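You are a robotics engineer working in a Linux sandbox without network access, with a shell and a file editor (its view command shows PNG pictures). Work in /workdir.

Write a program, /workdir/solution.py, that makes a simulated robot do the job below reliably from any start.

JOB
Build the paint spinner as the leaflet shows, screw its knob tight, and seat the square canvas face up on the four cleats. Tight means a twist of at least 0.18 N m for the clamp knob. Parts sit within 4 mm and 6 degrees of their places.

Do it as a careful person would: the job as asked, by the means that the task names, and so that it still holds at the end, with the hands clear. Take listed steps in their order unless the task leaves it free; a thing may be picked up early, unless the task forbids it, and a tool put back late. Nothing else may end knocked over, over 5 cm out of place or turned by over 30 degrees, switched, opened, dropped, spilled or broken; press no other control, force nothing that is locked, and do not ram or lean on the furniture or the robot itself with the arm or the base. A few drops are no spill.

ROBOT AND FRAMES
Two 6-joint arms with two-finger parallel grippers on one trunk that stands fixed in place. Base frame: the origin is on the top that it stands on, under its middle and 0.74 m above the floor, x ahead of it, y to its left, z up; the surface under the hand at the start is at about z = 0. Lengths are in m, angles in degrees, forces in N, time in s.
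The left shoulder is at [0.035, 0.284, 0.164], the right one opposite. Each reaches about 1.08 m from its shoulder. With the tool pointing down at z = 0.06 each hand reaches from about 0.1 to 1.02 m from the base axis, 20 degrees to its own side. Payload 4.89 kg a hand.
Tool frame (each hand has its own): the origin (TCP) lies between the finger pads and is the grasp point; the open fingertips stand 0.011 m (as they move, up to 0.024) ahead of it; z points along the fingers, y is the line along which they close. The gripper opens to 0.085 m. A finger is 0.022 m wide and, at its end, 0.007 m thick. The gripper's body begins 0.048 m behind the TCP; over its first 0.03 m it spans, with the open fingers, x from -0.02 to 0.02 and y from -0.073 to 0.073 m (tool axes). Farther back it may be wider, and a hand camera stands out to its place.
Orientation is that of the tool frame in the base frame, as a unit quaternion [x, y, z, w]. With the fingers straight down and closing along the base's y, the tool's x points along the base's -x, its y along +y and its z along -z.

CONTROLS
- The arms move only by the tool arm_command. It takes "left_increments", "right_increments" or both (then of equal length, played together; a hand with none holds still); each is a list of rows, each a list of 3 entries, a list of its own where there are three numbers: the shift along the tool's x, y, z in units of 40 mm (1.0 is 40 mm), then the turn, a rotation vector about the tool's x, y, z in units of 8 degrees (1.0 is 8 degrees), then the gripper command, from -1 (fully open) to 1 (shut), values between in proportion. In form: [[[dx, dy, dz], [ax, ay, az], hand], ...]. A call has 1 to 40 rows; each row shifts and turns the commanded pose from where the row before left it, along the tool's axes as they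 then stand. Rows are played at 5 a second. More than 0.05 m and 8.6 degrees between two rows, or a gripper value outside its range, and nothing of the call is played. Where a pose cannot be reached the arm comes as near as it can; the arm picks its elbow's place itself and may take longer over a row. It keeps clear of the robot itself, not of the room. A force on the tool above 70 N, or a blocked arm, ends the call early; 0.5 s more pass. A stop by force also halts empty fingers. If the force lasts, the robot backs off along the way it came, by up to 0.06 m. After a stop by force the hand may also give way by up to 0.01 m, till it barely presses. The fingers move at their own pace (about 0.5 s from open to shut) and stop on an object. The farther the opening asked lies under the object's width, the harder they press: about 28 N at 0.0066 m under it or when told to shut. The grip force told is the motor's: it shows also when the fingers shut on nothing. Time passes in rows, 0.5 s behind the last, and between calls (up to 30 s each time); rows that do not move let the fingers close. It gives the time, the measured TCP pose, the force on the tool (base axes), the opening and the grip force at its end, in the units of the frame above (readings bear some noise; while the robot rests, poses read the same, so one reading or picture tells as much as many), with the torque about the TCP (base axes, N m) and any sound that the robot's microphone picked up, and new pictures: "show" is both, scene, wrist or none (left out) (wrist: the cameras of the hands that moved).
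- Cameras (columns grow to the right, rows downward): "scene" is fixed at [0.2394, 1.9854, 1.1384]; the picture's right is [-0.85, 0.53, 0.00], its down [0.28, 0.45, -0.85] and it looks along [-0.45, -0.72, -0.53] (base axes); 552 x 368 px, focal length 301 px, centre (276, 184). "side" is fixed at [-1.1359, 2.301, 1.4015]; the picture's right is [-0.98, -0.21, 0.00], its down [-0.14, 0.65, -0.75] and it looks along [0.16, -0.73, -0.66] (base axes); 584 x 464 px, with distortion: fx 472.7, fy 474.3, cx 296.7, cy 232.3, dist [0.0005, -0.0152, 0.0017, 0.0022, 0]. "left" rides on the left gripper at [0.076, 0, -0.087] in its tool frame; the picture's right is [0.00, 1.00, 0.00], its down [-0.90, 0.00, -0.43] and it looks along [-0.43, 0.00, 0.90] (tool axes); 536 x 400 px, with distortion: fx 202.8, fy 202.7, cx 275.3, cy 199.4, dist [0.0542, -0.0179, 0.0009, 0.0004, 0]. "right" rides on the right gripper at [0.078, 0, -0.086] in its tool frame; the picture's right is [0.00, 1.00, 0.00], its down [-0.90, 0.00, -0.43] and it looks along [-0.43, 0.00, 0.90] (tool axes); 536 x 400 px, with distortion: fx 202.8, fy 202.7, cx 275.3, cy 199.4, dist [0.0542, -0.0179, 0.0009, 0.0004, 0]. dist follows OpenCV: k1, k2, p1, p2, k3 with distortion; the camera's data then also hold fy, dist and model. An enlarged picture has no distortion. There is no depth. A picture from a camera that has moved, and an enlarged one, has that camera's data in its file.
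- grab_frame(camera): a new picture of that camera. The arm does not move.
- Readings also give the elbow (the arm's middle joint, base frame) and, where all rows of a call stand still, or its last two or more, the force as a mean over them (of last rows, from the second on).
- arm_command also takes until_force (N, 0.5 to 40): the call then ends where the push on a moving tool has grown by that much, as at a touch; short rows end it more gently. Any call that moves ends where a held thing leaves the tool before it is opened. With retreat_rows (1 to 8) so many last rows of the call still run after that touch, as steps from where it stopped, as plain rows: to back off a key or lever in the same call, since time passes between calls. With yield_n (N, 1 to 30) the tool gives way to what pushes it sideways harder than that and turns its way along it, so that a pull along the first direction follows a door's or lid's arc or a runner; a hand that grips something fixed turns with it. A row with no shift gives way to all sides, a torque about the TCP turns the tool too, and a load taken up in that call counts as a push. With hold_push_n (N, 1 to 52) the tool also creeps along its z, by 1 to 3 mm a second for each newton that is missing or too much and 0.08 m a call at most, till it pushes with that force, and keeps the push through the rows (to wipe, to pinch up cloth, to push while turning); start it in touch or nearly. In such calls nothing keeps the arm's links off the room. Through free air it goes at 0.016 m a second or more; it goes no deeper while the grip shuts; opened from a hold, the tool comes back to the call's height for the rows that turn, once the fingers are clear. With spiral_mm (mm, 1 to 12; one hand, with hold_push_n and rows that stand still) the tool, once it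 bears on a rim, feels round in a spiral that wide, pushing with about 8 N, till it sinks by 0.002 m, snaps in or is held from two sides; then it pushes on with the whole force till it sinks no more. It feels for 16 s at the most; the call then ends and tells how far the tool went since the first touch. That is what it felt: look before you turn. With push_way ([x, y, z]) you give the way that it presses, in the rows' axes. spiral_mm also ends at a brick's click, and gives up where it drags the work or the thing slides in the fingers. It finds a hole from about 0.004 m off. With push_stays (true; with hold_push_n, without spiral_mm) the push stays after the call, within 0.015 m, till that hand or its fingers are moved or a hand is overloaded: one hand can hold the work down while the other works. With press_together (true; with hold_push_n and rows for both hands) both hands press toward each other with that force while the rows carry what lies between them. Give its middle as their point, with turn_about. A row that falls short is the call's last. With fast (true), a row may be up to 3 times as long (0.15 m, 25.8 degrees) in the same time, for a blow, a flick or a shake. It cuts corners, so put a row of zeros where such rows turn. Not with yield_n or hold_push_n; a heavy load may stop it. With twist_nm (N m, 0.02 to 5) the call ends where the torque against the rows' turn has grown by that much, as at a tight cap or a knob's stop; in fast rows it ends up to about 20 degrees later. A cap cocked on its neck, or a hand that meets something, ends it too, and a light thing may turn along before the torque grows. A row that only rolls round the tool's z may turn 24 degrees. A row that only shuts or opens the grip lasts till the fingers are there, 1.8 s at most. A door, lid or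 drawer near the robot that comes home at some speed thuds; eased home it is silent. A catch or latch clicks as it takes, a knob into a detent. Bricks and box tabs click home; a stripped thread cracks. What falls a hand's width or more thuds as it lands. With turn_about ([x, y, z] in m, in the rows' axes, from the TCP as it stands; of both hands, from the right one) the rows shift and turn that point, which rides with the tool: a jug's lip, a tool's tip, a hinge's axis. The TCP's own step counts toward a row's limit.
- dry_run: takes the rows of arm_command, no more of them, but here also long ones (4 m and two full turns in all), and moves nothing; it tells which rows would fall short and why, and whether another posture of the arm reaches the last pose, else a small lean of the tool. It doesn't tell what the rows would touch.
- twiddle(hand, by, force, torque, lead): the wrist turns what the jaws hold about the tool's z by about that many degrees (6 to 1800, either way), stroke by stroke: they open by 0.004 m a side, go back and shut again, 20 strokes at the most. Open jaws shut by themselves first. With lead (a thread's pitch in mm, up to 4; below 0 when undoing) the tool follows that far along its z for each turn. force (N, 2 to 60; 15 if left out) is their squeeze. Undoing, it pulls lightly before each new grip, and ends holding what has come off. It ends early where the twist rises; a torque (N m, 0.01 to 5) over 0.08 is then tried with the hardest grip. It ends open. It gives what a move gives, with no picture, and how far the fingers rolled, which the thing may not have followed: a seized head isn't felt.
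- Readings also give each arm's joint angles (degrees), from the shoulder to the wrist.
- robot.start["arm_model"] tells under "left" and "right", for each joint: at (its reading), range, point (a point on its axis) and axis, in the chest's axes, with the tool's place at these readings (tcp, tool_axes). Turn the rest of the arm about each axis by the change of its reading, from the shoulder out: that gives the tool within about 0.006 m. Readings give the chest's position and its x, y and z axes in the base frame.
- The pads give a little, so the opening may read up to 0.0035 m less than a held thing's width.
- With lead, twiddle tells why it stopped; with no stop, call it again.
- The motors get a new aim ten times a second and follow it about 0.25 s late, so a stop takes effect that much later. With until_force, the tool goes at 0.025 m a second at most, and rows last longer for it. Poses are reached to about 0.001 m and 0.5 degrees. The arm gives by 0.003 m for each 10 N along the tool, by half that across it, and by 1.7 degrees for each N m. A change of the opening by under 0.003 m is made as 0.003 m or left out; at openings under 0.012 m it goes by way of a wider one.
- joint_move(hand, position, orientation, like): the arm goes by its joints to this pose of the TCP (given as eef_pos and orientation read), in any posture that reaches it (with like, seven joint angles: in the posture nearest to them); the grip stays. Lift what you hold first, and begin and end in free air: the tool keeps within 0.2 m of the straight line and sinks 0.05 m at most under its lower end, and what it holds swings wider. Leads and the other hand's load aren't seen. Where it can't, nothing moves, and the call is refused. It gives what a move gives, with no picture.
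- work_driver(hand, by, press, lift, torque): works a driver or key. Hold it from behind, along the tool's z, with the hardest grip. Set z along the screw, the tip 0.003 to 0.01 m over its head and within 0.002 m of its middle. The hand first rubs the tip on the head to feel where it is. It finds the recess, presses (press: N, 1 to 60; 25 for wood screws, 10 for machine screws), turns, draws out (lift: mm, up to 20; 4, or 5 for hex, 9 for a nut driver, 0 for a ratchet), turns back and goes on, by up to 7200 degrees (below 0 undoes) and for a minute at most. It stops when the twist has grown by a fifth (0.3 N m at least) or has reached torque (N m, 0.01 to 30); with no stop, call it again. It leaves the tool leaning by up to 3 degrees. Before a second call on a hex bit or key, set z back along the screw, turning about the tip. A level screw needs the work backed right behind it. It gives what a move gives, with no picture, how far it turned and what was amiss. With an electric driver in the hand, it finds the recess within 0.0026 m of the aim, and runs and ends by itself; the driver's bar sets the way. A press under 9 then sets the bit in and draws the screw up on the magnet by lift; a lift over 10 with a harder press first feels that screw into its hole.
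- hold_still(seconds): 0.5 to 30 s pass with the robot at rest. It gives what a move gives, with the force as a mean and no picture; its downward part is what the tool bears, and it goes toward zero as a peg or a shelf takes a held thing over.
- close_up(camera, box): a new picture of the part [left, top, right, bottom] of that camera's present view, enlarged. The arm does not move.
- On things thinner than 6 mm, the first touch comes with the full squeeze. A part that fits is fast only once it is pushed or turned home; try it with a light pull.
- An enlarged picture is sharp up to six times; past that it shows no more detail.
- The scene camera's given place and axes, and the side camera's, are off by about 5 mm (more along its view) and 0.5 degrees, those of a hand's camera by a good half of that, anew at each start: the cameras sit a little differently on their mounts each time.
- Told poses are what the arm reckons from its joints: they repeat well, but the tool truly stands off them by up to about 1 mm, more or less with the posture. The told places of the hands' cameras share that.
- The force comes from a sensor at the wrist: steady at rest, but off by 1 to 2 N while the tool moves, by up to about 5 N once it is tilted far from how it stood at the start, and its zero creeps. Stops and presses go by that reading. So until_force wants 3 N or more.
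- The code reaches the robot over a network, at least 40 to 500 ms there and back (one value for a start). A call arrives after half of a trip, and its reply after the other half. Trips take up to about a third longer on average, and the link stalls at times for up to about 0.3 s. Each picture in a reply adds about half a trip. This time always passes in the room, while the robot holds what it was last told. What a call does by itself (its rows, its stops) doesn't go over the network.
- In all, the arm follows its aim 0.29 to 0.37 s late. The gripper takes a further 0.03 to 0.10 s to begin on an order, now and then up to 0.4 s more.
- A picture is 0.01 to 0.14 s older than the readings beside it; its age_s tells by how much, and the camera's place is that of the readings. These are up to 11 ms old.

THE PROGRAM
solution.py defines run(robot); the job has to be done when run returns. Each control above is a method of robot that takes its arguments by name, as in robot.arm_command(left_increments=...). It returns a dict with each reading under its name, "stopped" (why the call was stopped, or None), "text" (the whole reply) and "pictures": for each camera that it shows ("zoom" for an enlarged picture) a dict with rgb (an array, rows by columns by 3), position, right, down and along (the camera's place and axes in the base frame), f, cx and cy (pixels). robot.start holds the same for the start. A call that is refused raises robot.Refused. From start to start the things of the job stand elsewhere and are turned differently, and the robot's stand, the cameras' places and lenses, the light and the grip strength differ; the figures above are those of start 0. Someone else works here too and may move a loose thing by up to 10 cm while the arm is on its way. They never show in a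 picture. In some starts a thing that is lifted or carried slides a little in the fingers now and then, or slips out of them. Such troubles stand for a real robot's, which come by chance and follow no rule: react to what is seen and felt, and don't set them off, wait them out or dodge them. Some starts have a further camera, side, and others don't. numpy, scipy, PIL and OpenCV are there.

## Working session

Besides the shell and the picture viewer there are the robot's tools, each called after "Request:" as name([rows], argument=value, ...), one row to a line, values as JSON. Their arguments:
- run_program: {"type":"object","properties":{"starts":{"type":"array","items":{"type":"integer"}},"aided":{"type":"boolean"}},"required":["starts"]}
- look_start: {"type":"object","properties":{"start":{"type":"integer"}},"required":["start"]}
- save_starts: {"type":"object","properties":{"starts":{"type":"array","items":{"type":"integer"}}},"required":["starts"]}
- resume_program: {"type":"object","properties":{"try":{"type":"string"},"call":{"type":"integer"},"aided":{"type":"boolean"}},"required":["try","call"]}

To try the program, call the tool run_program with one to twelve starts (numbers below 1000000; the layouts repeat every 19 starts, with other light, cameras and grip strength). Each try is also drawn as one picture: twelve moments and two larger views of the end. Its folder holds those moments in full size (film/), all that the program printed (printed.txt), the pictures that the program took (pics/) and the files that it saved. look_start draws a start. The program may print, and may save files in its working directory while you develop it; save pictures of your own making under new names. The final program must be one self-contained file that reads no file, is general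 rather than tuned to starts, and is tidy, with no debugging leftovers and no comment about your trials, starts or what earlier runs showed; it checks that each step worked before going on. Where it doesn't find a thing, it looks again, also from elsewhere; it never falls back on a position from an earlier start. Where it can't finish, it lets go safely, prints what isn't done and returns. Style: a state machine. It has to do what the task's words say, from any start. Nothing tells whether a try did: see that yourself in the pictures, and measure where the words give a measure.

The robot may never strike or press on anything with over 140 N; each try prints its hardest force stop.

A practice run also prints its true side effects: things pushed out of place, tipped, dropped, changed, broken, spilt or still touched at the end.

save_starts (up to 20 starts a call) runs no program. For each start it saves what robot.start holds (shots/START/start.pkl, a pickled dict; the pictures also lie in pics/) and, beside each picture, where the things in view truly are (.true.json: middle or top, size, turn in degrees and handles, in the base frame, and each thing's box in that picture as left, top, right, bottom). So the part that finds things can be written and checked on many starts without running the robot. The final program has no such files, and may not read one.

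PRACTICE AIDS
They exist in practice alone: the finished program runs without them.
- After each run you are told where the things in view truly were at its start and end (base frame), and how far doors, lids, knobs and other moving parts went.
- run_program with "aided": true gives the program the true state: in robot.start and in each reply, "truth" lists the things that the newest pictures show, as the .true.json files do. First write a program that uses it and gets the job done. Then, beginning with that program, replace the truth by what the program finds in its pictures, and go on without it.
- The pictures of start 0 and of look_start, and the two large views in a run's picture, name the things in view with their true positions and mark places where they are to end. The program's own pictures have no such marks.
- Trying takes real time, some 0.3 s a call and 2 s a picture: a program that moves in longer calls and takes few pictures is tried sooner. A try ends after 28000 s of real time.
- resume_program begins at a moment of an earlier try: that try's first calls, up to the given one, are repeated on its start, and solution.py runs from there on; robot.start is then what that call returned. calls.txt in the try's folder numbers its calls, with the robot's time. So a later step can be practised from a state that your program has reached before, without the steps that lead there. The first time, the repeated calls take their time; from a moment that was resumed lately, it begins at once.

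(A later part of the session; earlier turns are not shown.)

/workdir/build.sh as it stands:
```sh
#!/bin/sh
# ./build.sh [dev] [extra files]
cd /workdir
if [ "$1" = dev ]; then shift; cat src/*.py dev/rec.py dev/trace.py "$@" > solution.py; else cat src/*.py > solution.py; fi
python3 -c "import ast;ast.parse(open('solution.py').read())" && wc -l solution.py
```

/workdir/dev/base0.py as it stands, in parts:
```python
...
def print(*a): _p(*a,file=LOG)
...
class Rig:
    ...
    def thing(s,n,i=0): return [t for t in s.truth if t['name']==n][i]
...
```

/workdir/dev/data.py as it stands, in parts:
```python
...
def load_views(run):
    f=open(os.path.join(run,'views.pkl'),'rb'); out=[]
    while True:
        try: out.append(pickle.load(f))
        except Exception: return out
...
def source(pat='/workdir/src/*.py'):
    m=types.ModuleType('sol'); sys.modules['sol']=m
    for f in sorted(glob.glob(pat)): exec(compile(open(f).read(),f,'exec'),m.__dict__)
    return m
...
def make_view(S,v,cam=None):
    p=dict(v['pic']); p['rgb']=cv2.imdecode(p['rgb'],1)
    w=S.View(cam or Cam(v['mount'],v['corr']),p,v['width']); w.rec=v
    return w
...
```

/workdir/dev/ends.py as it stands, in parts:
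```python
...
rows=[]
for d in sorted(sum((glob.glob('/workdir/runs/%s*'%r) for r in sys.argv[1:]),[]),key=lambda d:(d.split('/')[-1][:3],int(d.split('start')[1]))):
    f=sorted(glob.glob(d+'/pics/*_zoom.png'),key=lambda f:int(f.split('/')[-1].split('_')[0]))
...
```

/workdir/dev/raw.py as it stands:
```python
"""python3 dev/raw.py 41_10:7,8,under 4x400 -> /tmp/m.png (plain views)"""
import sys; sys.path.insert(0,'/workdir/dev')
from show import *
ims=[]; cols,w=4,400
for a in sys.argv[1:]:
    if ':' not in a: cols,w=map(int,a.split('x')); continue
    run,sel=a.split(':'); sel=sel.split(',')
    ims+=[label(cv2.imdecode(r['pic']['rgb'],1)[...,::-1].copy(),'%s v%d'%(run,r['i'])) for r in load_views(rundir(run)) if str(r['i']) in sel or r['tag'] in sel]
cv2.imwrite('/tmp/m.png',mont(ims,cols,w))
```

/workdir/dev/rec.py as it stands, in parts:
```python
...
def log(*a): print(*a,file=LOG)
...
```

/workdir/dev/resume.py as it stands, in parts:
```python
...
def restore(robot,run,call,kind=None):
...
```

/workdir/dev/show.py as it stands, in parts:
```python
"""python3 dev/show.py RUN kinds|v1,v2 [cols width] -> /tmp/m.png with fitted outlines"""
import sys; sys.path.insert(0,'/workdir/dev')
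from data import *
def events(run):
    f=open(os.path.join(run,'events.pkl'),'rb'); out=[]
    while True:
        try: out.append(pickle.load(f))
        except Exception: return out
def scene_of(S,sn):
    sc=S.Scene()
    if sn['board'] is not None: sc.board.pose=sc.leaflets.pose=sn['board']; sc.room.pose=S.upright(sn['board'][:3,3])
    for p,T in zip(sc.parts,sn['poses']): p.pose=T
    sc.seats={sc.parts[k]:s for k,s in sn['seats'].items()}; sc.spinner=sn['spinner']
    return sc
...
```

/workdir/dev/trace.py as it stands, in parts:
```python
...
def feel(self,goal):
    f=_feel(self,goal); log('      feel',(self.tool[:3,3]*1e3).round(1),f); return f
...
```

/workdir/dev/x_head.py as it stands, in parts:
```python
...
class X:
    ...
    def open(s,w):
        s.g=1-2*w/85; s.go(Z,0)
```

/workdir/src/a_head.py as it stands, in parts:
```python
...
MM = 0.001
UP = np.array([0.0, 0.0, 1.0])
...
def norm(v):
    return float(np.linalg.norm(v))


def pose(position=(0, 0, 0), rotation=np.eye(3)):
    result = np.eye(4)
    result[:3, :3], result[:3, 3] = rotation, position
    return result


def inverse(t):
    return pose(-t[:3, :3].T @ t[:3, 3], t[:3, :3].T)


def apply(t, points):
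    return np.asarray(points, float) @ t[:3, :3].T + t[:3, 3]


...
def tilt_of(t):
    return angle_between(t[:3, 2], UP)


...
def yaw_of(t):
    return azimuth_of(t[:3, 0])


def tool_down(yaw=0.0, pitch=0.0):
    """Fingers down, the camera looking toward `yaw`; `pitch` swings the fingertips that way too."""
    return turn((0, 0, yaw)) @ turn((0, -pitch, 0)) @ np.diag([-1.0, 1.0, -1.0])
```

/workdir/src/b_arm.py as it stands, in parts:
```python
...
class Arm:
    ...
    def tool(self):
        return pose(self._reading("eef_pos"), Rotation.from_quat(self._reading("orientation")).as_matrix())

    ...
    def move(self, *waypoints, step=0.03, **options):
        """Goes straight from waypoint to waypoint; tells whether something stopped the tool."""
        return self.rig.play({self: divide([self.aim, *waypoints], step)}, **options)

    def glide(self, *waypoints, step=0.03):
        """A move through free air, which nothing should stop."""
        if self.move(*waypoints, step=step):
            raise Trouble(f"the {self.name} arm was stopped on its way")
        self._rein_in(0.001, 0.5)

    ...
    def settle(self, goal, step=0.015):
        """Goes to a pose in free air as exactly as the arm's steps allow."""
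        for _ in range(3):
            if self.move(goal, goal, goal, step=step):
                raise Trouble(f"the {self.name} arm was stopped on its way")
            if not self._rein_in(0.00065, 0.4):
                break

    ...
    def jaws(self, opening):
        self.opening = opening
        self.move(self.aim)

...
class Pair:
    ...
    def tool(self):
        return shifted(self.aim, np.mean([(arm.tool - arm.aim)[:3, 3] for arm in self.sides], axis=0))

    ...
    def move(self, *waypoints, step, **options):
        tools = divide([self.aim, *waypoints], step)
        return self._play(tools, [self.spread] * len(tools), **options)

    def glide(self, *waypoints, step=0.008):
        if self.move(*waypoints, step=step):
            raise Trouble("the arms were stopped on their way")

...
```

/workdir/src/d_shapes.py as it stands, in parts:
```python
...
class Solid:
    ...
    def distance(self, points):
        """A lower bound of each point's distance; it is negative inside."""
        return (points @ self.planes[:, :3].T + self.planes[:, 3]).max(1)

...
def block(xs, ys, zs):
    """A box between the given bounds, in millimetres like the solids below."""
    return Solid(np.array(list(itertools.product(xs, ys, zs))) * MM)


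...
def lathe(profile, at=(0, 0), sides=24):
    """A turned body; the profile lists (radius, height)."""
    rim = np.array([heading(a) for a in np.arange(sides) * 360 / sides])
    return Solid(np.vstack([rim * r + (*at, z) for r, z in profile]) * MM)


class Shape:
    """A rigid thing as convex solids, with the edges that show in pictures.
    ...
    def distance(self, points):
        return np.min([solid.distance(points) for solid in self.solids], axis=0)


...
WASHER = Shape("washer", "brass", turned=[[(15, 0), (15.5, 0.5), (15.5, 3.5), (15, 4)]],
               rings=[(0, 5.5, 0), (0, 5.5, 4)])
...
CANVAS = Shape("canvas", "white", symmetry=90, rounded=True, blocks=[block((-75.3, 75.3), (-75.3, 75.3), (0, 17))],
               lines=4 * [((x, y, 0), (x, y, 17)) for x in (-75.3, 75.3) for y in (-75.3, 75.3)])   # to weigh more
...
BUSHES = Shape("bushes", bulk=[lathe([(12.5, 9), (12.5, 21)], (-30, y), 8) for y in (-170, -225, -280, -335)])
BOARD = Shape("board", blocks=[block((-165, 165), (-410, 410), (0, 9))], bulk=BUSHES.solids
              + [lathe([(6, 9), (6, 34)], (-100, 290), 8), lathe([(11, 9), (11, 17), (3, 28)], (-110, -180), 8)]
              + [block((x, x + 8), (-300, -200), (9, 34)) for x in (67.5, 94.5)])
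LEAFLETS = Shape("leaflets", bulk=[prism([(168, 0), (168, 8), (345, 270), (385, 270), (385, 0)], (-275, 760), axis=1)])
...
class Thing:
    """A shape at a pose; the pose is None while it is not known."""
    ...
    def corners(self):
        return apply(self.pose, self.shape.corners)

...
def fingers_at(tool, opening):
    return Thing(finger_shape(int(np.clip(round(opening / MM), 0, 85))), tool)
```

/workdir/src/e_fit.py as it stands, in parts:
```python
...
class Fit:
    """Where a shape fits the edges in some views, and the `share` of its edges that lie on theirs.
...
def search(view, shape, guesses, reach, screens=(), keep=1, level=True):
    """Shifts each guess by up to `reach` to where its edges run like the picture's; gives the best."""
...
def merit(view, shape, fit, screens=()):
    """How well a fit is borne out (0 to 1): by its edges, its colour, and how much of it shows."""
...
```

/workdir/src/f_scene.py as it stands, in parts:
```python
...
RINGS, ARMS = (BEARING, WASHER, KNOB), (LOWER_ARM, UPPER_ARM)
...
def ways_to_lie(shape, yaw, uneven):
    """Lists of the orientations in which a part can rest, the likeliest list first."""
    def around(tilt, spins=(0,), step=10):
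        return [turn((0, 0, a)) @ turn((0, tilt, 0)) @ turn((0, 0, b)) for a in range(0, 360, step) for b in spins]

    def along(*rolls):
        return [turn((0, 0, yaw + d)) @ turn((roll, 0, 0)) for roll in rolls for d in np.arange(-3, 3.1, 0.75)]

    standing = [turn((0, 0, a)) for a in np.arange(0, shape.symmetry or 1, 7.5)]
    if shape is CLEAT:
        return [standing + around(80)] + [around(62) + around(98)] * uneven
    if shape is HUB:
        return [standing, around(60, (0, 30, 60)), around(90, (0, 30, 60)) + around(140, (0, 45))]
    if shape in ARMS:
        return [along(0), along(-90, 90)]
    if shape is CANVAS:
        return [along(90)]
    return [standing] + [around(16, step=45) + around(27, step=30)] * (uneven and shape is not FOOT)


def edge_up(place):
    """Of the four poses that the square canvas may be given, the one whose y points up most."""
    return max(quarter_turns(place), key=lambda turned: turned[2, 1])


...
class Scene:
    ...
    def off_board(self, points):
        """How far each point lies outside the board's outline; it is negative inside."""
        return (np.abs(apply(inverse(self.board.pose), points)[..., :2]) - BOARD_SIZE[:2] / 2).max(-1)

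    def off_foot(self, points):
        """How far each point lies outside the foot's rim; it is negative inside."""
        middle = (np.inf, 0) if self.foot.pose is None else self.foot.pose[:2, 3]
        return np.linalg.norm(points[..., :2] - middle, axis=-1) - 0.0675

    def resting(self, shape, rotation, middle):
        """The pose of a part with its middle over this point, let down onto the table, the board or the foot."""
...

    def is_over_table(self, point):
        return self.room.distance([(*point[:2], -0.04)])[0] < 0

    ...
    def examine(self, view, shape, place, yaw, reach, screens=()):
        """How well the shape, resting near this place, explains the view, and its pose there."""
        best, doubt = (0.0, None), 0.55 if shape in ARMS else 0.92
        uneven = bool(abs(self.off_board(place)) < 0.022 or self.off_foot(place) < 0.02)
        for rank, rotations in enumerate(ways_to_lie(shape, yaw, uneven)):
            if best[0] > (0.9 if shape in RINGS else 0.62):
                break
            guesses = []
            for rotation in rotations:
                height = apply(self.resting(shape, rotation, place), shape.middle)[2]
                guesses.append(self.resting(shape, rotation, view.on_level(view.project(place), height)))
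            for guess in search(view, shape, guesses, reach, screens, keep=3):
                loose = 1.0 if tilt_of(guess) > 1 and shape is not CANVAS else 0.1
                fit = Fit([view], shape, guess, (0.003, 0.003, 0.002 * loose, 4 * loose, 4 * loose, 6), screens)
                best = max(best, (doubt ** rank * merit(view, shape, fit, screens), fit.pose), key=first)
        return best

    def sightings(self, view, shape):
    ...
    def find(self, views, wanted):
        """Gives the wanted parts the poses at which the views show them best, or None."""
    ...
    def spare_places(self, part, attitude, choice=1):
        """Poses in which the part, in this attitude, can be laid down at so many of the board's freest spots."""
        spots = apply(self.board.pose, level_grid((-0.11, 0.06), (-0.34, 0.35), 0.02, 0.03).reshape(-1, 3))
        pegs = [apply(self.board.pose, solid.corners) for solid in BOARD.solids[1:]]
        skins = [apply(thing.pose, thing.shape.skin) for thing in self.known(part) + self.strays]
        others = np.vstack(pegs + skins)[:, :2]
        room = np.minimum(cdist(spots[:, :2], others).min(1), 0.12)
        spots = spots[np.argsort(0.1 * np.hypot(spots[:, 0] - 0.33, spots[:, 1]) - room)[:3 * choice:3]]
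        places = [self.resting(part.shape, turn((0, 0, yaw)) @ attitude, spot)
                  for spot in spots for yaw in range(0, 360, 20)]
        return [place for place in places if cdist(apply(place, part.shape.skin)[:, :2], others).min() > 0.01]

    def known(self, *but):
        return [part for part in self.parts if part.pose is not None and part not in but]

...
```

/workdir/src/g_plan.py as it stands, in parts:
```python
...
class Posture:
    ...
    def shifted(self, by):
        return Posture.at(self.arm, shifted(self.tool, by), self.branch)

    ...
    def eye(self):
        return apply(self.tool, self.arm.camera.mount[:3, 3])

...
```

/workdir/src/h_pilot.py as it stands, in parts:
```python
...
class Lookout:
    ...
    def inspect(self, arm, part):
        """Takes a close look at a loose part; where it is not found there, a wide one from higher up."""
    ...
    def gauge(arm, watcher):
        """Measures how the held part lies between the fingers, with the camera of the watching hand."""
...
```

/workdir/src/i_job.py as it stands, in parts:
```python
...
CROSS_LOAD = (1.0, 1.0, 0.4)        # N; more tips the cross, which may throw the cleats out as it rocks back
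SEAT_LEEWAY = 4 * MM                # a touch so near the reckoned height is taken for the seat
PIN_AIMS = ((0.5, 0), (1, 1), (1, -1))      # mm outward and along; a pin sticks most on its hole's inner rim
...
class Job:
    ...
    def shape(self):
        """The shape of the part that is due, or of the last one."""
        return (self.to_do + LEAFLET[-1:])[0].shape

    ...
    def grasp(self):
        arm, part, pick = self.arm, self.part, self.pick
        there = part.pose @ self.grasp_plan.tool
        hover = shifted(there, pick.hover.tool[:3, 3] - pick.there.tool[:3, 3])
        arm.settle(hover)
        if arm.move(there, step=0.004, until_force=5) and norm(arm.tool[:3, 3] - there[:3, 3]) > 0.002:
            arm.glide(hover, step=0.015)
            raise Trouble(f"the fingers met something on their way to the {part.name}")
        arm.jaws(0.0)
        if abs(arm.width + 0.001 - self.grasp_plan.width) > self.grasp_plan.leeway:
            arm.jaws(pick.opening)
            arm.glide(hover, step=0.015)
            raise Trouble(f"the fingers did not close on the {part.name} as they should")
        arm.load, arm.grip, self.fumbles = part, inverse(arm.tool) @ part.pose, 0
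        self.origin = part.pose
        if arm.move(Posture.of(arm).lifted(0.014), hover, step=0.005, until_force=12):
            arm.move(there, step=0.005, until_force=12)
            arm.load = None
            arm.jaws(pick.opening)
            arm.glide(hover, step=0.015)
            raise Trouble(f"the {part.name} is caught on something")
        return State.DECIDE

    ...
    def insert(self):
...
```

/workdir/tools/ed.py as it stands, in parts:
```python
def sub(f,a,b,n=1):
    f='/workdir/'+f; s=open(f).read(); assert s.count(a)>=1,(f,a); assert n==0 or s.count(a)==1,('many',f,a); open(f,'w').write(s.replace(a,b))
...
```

```bash
cd /workdir; python3 dev/raw.py 82_97:78,79,84,94,96,98 82_90:105,106,110,114,116,115 4x320; awk '/inspect v96/{f=1} f' runs/082_start97/log.txt | grep -v "^RECOVER\|^PLAN\|^APPROACH" | cut -c1-130 | head -14
```

```text
    inspect v96 sh 0.79 True washer [385.3 247.1  11.1] t0 y-135 
GRASP washer #291 t582 cpu38
  #294 arm_com left {'until_force': 5} [0.3851, 0.2473, 0.034] F [0.4, -0.2, -0.1] w 0.0497  
TROUBLE grasp the fingers did not close on the washer as they should
    plan left  cost 2.4+0.0 lean 0/0 w 31 [   7.    1.  142.  143.   90. -143.] [ 33.   5. 120. 126.  90. -16.]
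    inspect v97 sh 0.89 True washer [392.1 257.   11.1] t0 y-135 
TROUBLE approach the washer lies otherwise than it seemed to
    plan left  cost 2.1+0.0 lean 0/0 w 31 [  5.   1. 142. 143.  90.  36.] [ 33.   5. 120. 126.  90. -16.]
    inspect v98 sh 0.78 True washer [391.5 257.1  11.1] t0 y-135 
GRASP washer #303 t608 cpu39
  #305 arm_com left {'until_force': 5} [0.3919, 0.2567, 0.0338] F [0.3, -0.5, 0.0] w 0.0493  
TROUBLE grasp the fingers did not close on the washer as they should
GIVE_UP washer #308 t617 cpu39
```

View /tmp/m.png

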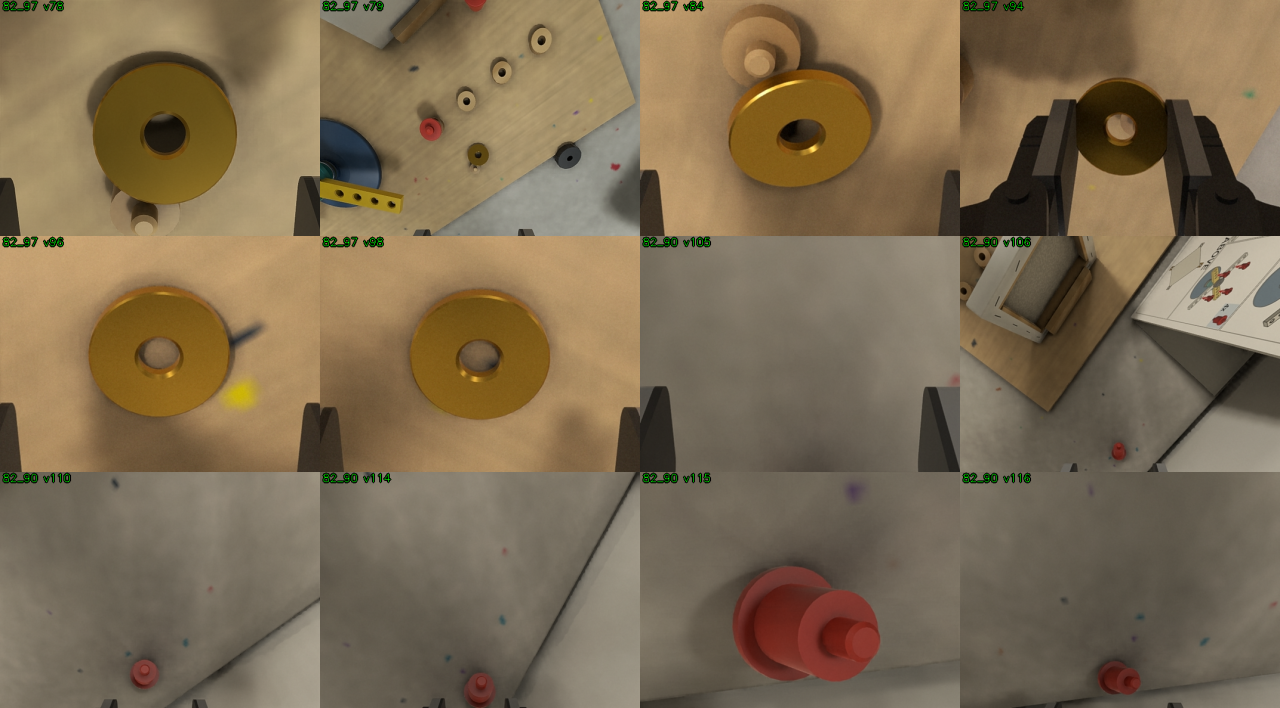

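```bash
cd /workdir; for f in runs/0[2-8]*/log.txt; do grep -A5 "inspect.*True washer.* \(1[01]\.[0-9 ]*\|[12]\.[0-9 ]*\)\] t" $f | grep "until_force\|TROUBLE grasp" | cut -c1-110 | sed "s|^|${f:5:11} |"; done | head -30; sed -n 183,200p src/d_shapes.py; grep -n "^CLEAT" -A3 src/d_shapes.py; sed -n 151,153p src/d_shapes.py; grep -n "def most_like" -A12 src/d_shapes.py
```

```text
082_start97   #275 arm_com left {'until_force': 5} [0.258, -0.128, 0.0338] F [0.3, -0.5, -0.2] w 0.0493  
082_start97   #277 arm_com left {'until_force': 12} [0.2579, -0.1281, 0.0664] F [0.0, -0.5, 0.0] w 0.0292  
082_start97   #294 arm_com left {'until_force': 5} [0.3851, 0.2473, 0.034] F [0.4, -0.2, -0.1] w 0.0497  
082_start97 TROUBLE grasp the fingers did not close on the washer as they should
082_start97   #305 arm_com left {'until_force': 5} [0.3919, 0.2567, 0.0338] F [0.3, -0.5, 0.0] w 0.0493  
082_start97 TROUBLE grasp the fingers did not close on the washer as they should
def finger_shape(opening):
    """The fingers and the palm in the tool frame, opened to so many whole millimetres."""
    half, tip = opening / 2, fingertip_reach(opening * MM) / MM
    knuckle = np.interp(opening, (0, 45, 85), (62, 68, 69)), np.interp(opening, (0, 45, 85), (-69, -80, -93))
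    pad = [(half, tip), (half + 7.5, tip), (half + 7.5, tip - 38), (half, tip - 38)]
    joint = [(half + y, tip - z) for y, z in ((2, 20), (9, 20), (31, 46), (31, 56), (2, 52))]
    link = [(half + 2, tip - 39), (half + 13, tip - 39), (half + 14, tip - 48), (19, -82), (6, -76)]
    lever = [(half + 19, tip - 50), (half + 31, tip - 50), knuckle, (30, -92), (30, -76)]
    fingers = [prism([(side * y, z) for y, z in outline], (-x, x), axis=0)
               for side in (-1, 1) for outline, x in ((pad, 11), (joint, 13.5), (link, 19.5), (lever, 14))]
    return Shape("fingers", bulk=fingers + [block((-35, 35), (-39, 39), (-105, -68))])


WRIST = Shape("wrist and camera", bulk=[
    lathe([(40, -160), (40, -95)], sides=12), block((-57, -36), (-18, 18), (-124, -75)),
    prism([(62, -92), (88, -78), (102, -104), (38, -134), (38, -116)], (-15, 15), axis=1)])


160:CLEAT = Shape("cleat", "red", turned=[[(2.6, 0), (3.95, 1.4), (3.95, 10.9)], [(9.35, 10.9), (9.35, 34.4)],
161-                                      [(13.6, 34.4), (13.4, 37.6)], [(5, 37.6), (5, 45.1), (2, 48)]])
162-CANVAS = Shape("canvas", "white", symmetry=90, rounded=True, blocks=[block((-75.3, 75.3), (-75.3, 75.3), (0, 17))],
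163-               lines=4 * [((x, y, 0), (x, y, 17)) for x in (-75.3, 75.3) for y in (-75.3, 75.3)])   # to weigh more
HUB = Shape("hub", "teal", symmetry=90, rings=[(0, 7.5, 0)],
            turned=[[(14.8, 0), (14.8, 25.5)], [(29, 25.5), (29, 32)], [(4, 32), (4, 58.5), (3.1, 59.5)]],
            blocks=[Solid(LUG * (a, b, 1)) for a in (-1, 1) for b in (-1, 1)])
241:def most_like(shape, place, model):
242-    """Of the poses in which a shape looks just as at `place`, the one turned most like `model`."""
243-    relative = place[:3, :3].T @ model[:3, :3]
244-    spin = np.degrees(np.arctan2(relative[1, 0] - relative[0, 1], relative[0, 0] + relative[1, 1]))
245-    return place @ upright((0, 0, 0), spin - wrap(spin, shape.symmetry) if shape.symmetry else spin)
246-
247-
248-def fingers_at(tool, opening):
249-    return Thing(finger_shape(int(np.clip(round(opening / MM), 0, 85))), tool)
```

```bash
cd /workdir; cat > dev/x_washer.py <<'E'
def run(robot):
    job=restore(robot,'082_start97',308); sc=job.scene; w=sc.washer; arm=job.rig.left
    w.pose=sc.resting(WASHER,np.eye(3),np.array([.402,.241,.011]))
    for dip,yaw in((3,0),(2,0),(2,70),(1,0),(1,70),(1.5,-60),(0,0),(0,70)):
        arm.jaws(.049); arm.settle(pose(w.middle*(1,1,0)+.07*UP,tool_down(yaw)))
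        if not job.lookout.inspect(arm,w): continue
        there=pose(w.middle*(1,1,0)+(.0338-dip*MM)*UP,tool_down(yaw)); arm.settle(shifted(there,.03*UP))
        arm.move(there,step=.004,until_force=5); f0=arm.feel(arm.aim); arm.jaws(0.); f1=arm.feel(arm.aim); w1=arm.width
        arm.glide(shifted(there,.03*UP),step=.005); log('DIP',dip,yaw,'dF',f1-f0,'w',w1,arm.width)
        if arm.width>.02:
            arm.load,arm.grip=w,inverse(there)@w.pose; w.pose=arm.tool@arm.grip; job.lookout.gauge(arm,arm); arm.load=None
        arm.move(shifted(there,(2+dip)*MM*UP),step=.004,until_force=5); arm.jaws(.045); w.pose=sc.resting(WASHER,np.eye(3),w.middle)
E
./build.sh dev dev/resume.py dev/x_washer.py
```

```text
2697 solution.py
```

Request:
resume_program(try="082_start97", call=308)

```text
start 97: the program crashed; ended at 757 s after 87 calls; force stops 0; side effects: none; picture: runs/083_start97/film.png
truly, at the start (base frame, m): spinner foot middle [0.37, 0.057, 0.037], turned 77.0 degrees; thrust bearing middle [0.301, 0.206, 0.014], turned -159.0 degrees; spinner hub middle [0.2, 0.135, 0.039], turned -60.0 degrees; lower arm middle [0.321, 0.392, 0.015], turned -89.0 degrees; upper arm middle [0.417, 0.415, 0.015], turned -72.0 degrees; brass washer middle [0.245, -0.115, 0.019], turned -90.0 degrees; canvas cleat middle [0.325, -0.105, 0.034], turned -90.0 degrees; canvas cleat middle [0.5, -0.167, 0.033], turned 87.0 degrees; canvas cleat middle [0.424, -0.307, 0.033], turned -85.0 degrees; canvas cleat middle [0.399, -0.229, 0.033], turned 13.0 degrees; square canvas middle [0.44, -0.185, 0.085], turned -90.0 degrees; clamp knob middle [0.178, -0.237, 0.01], turned 49.0 degrees; mailer leaflet middle [0.624, 0.585, 0.133], turned -90.0 degrees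; spinner leaflet middle [0.63, 0.065, 0.133], turned -90.0 degrees; spinner board middle [0.355, 0.065, 0.017], turned -90.0 degrees
truly, at the end (base frame, m): spinner foot middle [0.37, 0.057, 0.037], turned 77.0 degrees; thrust bearing middle [0.37, 0.057, 0.038], turned -165.0 degrees; spinner hub middle [0.37, 0.057, 0.073], turned -49.0 degrees; lower arm middle [0.37, 0.057, 0.081], turned -50.0 degrees; upper arm middle [0.37, 0.057, 0.081], turned 40.0 degrees; brass washer middle [0.404, 0.234, 0.011], turned 118.0 degrees; canvas cleat middle [0.325, -0.105, 0.034], turned -90.0 degrees; canvas cleat middle [0.5, -0.167, 0.033], turned 87.0 degrees; canvas cleat middle [0.424, -0.307, 0.033], turned -85.0 degrees; canvas cleat middle [0.399, -0.229, 0.033], turned 13.0 degrees; square canvas middle [0.44, -0.185, 0.085], turned -90.0 degrees; clamp knob middle [0.178, -0.237, 0.01], turned 49.0 degrees; spinner board middle [0.355, 0.065, 0.017], turned -90.0 degrees; spinner leaflet middle [0.63, 0.065, 0.133], turned -90.0 degrees; mailer leaflet middle [0.624, 0.585, 0.133], turned -90.0 degrees
Traceback (most recent call last):
  File "solution.py", line 2694, in run
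    arm.glide(shifted(there,.03*UP),step=.005); log('DIP',dip,yaw,'dF',f1-f0,'w',w1,arm.width)
    ~~~~~~~~~^^^^^^^^^^^^^^^^^^^^^^^^^^^^^^^^^
  File "solution.py", line 281, in glide
    raise Trouble(f"the {self.name} arm was stopped on its way")
<run_path>.Trouble: the left arm was stopped on its way
```

```bash
cd /workdir; grep "DIP\|gauge\|inspect\|TOUCH" runs/$(ls runs | tail -1)/log.txt | cut -c1-140
```

```text
    inspect v0 sh 0.79 True washer [402.1 242.1  11.1] t0 y0 
DIP 3 0 dF [-0.97  0.32  4.96] w 0.031 0.031
    gauge v1 sh 0.90  washer [401.5 242.4  40. ] t0 y-0 d [0.7 0.5 0.6] r [-0.   0.4  0. ] w 31.0
    inspect v2 sh 0.72 True washer [402.7 242.3  11. ] t0 y0 
DIP 2 0 dF [-0.34 -0.51  0.07] w 0.0302 0.0302
    gauge v3 sh 0.90  washer [401.9 243.2  41.8] t0 y-0 d [ 0.8  0.8 -0.6] r [ 0.1 -0.1  0. ] w 30.2
    inspect v4 sh 0.80 True washer [402.6 243.1  11. ] t0 y-0 
DIP 2 70 dF [1.19 0.06 0.93] w 0.0302 0.0302
    gauge v5 sh 0.94  washer [402.6 242.7  41.7] t0 y-0 d [ 0.5  0.3 -0.4] r [-0.1  0.   0. ] w 30.2
    inspect v6 sh 0.81 True washer [403.  243.3  11.1] t0 y-0 
DIP 1 0 dF [-0.17  0.24  0.2 ] w 0.0302 0.0302
    gauge v7 sh 0.93  washer [402.1 243.5  41.7] t0 y-0 d [ 1.1  0.6 -0.5] r [0.  0.1 0. ] w 30.2
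    inspect v8 sh 0.78 True washer [403.2 243.4  11.1] t0 y-0 
DIP 1 70 dF [-0.05  0.03  0.13] w 0.0302 0.0302
    gauge v9 sh 0.95  washer [403.  243.2  41.6] t0 y-0 d [ 0.8  0.4 -0.6] r [ 0. -0.  0.] w 30.2
    inspect v10 sh 0.82 True washer [403.2 243.6  11.1] t0 y0 
DIP 1.5 -60 dF [-0.4   0.15  0.07] w 0.031 0.031
    gauge v11 sh 0.92  washer [403.2 244.4  41.7] t0 y-0 d [ 1.1  0.2 -1.2] r [-0.3  0.2 -0. ] w 31.0
    inspect v12 sh 0.81 True washer [403.7 244.3  11.2] t0 y-0 
```

```bash
cd /workdir; mkdir -p /tmp/old && cat src/*.py > /tmp/old/s.py; PYTHONPATH=tools python3 - <<'E'
from ed import sub
sub('src/i_job.py','''        there = part.pose @ self.grasp_plan.tool
        hover =''','''        there = part.pose @ self.grasp_plan.tool
        bite = part.corners[:, 2].max() - fingers_at(there, self.grasp_plan.width).corners[:, 2].min()
        there = shifted(there, min(bite - LEAST_BITE, 0) * UP)
        hover =''')
sub('src/i_job.py','''SEAT_LEEWAY = ''','''LEAST_BITE = 4.5 * MM               # the fingertips must reach so far below a part's top to hold it
SEAT_LEEWAY = ''')
sub('src/f_scene.py','''        return [standing + around(80)] + [around(62) + around(98)] * uneven''','''        return [standing + around(80), around(139) + (around(62) + around(98)) * uneven]''')
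sub('src/f_scene.py','''        uneven = bool(abs(self.off_board(place)) < 0.022 or self.off_foot(place) < 0.02)
        for rank, rotations in enumerate(ways_to_lie(shape, yaw, uneven)):''','''        for rank, rotations in enumerate(ways_to_lie(shape, yaw, self.is_uneven(place, screens))):''')
sub('src/f_scene.py','''            for guess in search(view, shape, guesses, reach, screens, keep=3):
                loose = 1.0 if tilt_of(guess) > 1 and shape is not CANVAS else 0.1
                fit = Fit([view], shape, guess, (0.003, 0.003, 0.002 * loose, 4 * loose, 4 * loose, 6), screens)
                best = max(best, (doubt ** rank * merit(view, shape, fit, screens), fit.pose), key=first)
        return best
''','''            value, found = max(map(fitted, search(view, shape, guesses, reach, screens, keep=3)), key=first)
            if shape in ARMS:
                value, found = max((value, found), *map(fitted, slid_along(view, shape, found, screens)), key=first)
            best = max(best, (doubt ** rank * value, found), key=first)
        return best
''')
sub('src/f_scene.py','''        best, doubt = (0.0, None), 0.55''','''        def fitted(guess):
            loose = 1.0 if tilt_of(guess) > 1 and shape is not CANVAS else 0.1
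            fit = Fit([view], shape, guess, (0.003, 0.003, 0.002 * loose, 4 * loose, 4 * loose, 6), screens)
            return merit(view, shape, fit, screens), fit.pose

        best, doubt = (0.0, None), 0.55''')
sub('src/f_scene.py','''    def is_over_table(self, point):''','''    def is_uneven(self, point, things):
        """Whether a part that lies here may lean on the board's edge, the foot, a peg or one of these things."""
        props = min(thing.distance([(*point[:2], 0.018)])[0] for thing in (Thing(PEGS, self.board.pose), *things))
        return bool(min(abs(self.off_board(point)), self.off_foot(point), props) < 0.022)

    def is_over_table(self, point):''')
sub('src/f_scene.py','''def edge_up(place):''','''def slid_along(view, shape, place, screens):
    """The likeliest poses along an arm's own line, where its row of holes fits in more than one way."""
    slid = [place @ pose((slide * MM, 0, 0)) for slide in range(-114, 115, 6)]
    return search(view, shape, sorted(slid, key=lambda other: norm(other - place)), 0.004, screens, keep=4)


def edge_up(place):''')
sub('src/f_scene.py','''        pegs = [apply(self.board.pose, solid.corners) for solid in BOARD.solids[1:]]
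''','')
sub('src/f_scene.py','np.vstack(pegs + skins)','np.vstack([apply(self.board.pose, PEGS.corners)] + skins)')
sub('src/d_shapes.py','''BOARD = Shape("board", blocks=[block((-165, 165), (-410, 410), (0, 9))], bulk=BUSHES.solids
              + [lathe([(6, 9), (6, 34)], (-100, 290), 8), lathe([(11, 9), (11, 17), (3, 28)], (-110, -180), 8)]
              + [block((x, x + 8), (-300, -200), (9, 34)) for x in (67.5, 94.5)])''','''PEGS = Shape("pegs and rack", bulk=BUSHES.solids + [block((x, x + 8), (-300, -200), (9, 34)) for x in (67.5, 94.5)]
             + [lathe([(6, 9), (6, 34)], (-100, 290), 8), lathe([(11, 9), (11, 17), (3, 28)], (-110, -180), 8)])
BOARD = Shape("board", blocks=[block((-165, 165), (-410, 410), (0, 9))], bulk=PEGS.solids)''')
E
sed -n 1,30p dev/data.py; cat > dev/t_inspect.py <<'E'
"""replays close inspects with old (/tmp/old/s.py) and new source"""
import sys,types,time; sys.path.insert(0,'/workdir/dev')
from show import *
N=source(); O=types.ModuleType('o'); sys.modules['o']=O; exec(open('/tmp/old/s.py').read(),O.__dict__); n=0; T=[0,0]
for d in sorted(sum((glob.glob('/workdir/runs/%s*'%r) for r in sys.argv[1:]),[])):
    R=load_views(d)
    for e in events(d):
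        if e['kind']=='inspect' and e['part']!=11:
            res=[]
            for k,S in enumerate((O,N)):
                sc=scene_of(S,e['before']); p=sc.parts[e['part']]; v=make_view(S,R[e['v0']]); v.camera.gains=e['before']['arms'][R[e['v0']]['hand']].get('gains',np.ones(3)); t=time.time()
                val,P=sc.examine(v,p.shape,p.middle,S.yaw_of(p.pose),.01,sc.known(p)); T[k]+=time.time()-t
                if e['v1']-e['v0']>1 and val<.5:
                    w=make_view(S,R[e['v0']+1]); w.camera.gains=v.camera.gains; sc.find([w],[p]); val,P=-val,p.pose
                res.append((round(val,2),np.zeros(3) if P is None else (S.apply(P,p.shape.middle)*1e3).round(1),0 if P is None else round(S.tilt_of(P))))
            n+=1
            if np.abs(res[0][1]-res[1][1]).max()>.6 or abs(res[0][2]-res[1][2])>2: print(d[-11:],e['v0'],p.name,*res[0],'->',*res[1])
print(n,T)
E
export OMP_NUM_THREADS=1 OPENBLAS_NUM_THREADS=1; python3 dev/t_inspect.py 070 071 > /tmp/a0 2>&1 & python3 dev/t_inspect.py 082 069 > /tmp/a1 2>&1; wait; cat /tmp/a0 /tmp/a1
```

```text
"""offline access to recorded runs"""
import pickle, glob, os, sys, types
import numpy as np, cv2
np.set_printoptions(precision=4,suppress=True,linewidth=200)
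def load_views(run):
    f=open(os.path.join(run,'views.pkl'),'rb'); out=[]
    while True:
        try: out.append(pickle.load(f))
        except Exception: return out
def survey_run(s): return glob.glob(f'/workdir/runs/01[34]_start{s}')[0]
def all_truth(views):
    T={}
    for v in views:
        for t in v['truth'] or []: T[(t['name'],tuple(np.round(np.array(t['centre'])/0.004)))]=t
    return list(T.values())
def source(pat='/workdir/src/*.py'):
    m=types.ModuleType('sol'); sys.modules['sol']=m
    for f in sorted(glob.glob(pat)): exec(compile(open(f).read(),f,'exec'),m.__dict__)
    return m
class Cam:
    def __init__(s,mount,corr): s.mount=mount; s.correction=corr; s.gains=np.ones(3)
def make_view(S,v,cam=None):
    p=dict(v['pic']); p['rgb']=cv2.imdecode(p['rgb'],1)
    w=S.View(cam or Cam(v['mount'],v['corr']),p,v['width']); w.rec=v
    return w
sys.path.insert(0,'/workdir/tools')
from mont import mont
def draw_solids(S,im,view,shape,T,col=(0,255,0),k=1):
    for so in shape.solids:
        P=S.apply(T,so.skin(0.02)); P=P[S.apply(S.inverse(view.pose),P)[:,2]>0.01]
070_start60 38 upper arm 0.64 [419.5 320.2  15. ] 0 -> 0.64 [419.7 317.5  15.1] 0
070_start62 33 lower arm -0.0 [227.9 244.3  15. ] 0 -> -0.0 [227.8 242.4  15. ] 0
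071_start69 32 lower arm 0.59 [332.  301.2  15.1] 0 -> 0.59 [332.2 303.1  15.1] 0
261 [27.28493571281433, 35.90461730957031]
069_start51 32 lower arm 0.63 [345.4 329.2  15. ] 0 -> 0.68 [345.4 330.4  15.1] 0
082_start88 32 lower arm 0.6 [332.7 303.4  15. ] 0 -> 0.63 [332.6 302.7  15.1] 0
082_start90 105 cleat -0.0 [ 658.5 -416.4   24. ] 0 -> -0.0 [ 660.3 -418.6   19.3] 138
082_start90 107 cleat -0.18 [ 675.2 -423.2   24. ] 0 -> -0.26 [ 668.8 -430.4   18.7] 138
082_start90 109 cleat -0.22 [ 690.1 -455.7   10.6] 77 -> 0.77 [ 676.4 -439.9   20.3] 138
082_start90 111 cleat -0.37 [ 691.  -460.7   10.2] 74 -> 0.79 [ 681.7 -446.6   19.2] 138
082_start90 113 cleat -0.24 [ 696.8 -470.9   10.5] 82 -> 0.79 [ 688.5 -455.5   20.2] 138
082_start90 115 cleat -0.25 [0. 0. 0.] 0 -> 0.8 [ 697.9 -467.    19.5] 138
082_start96 32 lower arm -0.01 [370.2 304.2  15. ] 0 -> -0.01 [370.9 258.9  15.1] 0
082_start96 34 lower arm 0.54 [370.1 301.6  15.1] 0 -> 0.65 [370.7 259.8  15.4] 0
082_start96 92 lower arm -0.1 [403.7 -61.8  34. ] 0 -> -0.1 [410. -66.  34.] 0
082_start96 134 lower arm -0.14 [414.5 -68.   39. ] 89 -> -0.14 [0. 0. 0.] 0
082_start96 156 lower arm -0.4 [0. 0. 0.] 0 -> -0.4 [406.7 -72.   34. ] 0
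082_start97 78 washer -0.46 [ 258.5 -129.7   11. ] 0 -> 0.81 [ 259.2 -129.9   15.4] 19
082_start97 80 washer -0.41 [ 259.8 -130.    11. ] 0 -> 0.86 [ 258.4 -129.4   16.9] 17
082_start97 82 washer -0.4 [ 258.8 -130.1   11. ] 0 -> 0.84 [ 257.7 -128.9   16.9] 17
082_start97 84 washer -0.43 [ 258.4 -130.3   11. ] 0 -> 0.82 [ 258.3 -129.1   16. ] 17
082_start97 86 washer -0.45 [ 259.3 -130.6   11. ] 0 -> 0.86 [ 259.1 -129.9   15.3] 17
082_start97 88 washer -0.47 [ 257.2 -128.9   11. ] 0 -> 0.79 [ 258.6 -129.9   15.8] 19
082_start97 90 washer -0.43 [ 259.2 -129.7   11. ] 0 -> 0.83 [ 259.2 -130.    15.6] 17
082_start97 92 washer 0.51 [ 258.  -128.1   11. ] 0 -> 0.77 [ 258.3 -129.7   15.6] 17
082_start98 32 lower arm -0.01 [235.7 268.6  15. ] 0 -> -0.01 [236.5 259.4  15. ] 0
082_start98 34 lower arm 0.64 [237.4 261.7  15. ] 0 -> 0.67 [237.6 259.8  15.1] 0
286 [29.149364471435547, 42.11124563217163]
```

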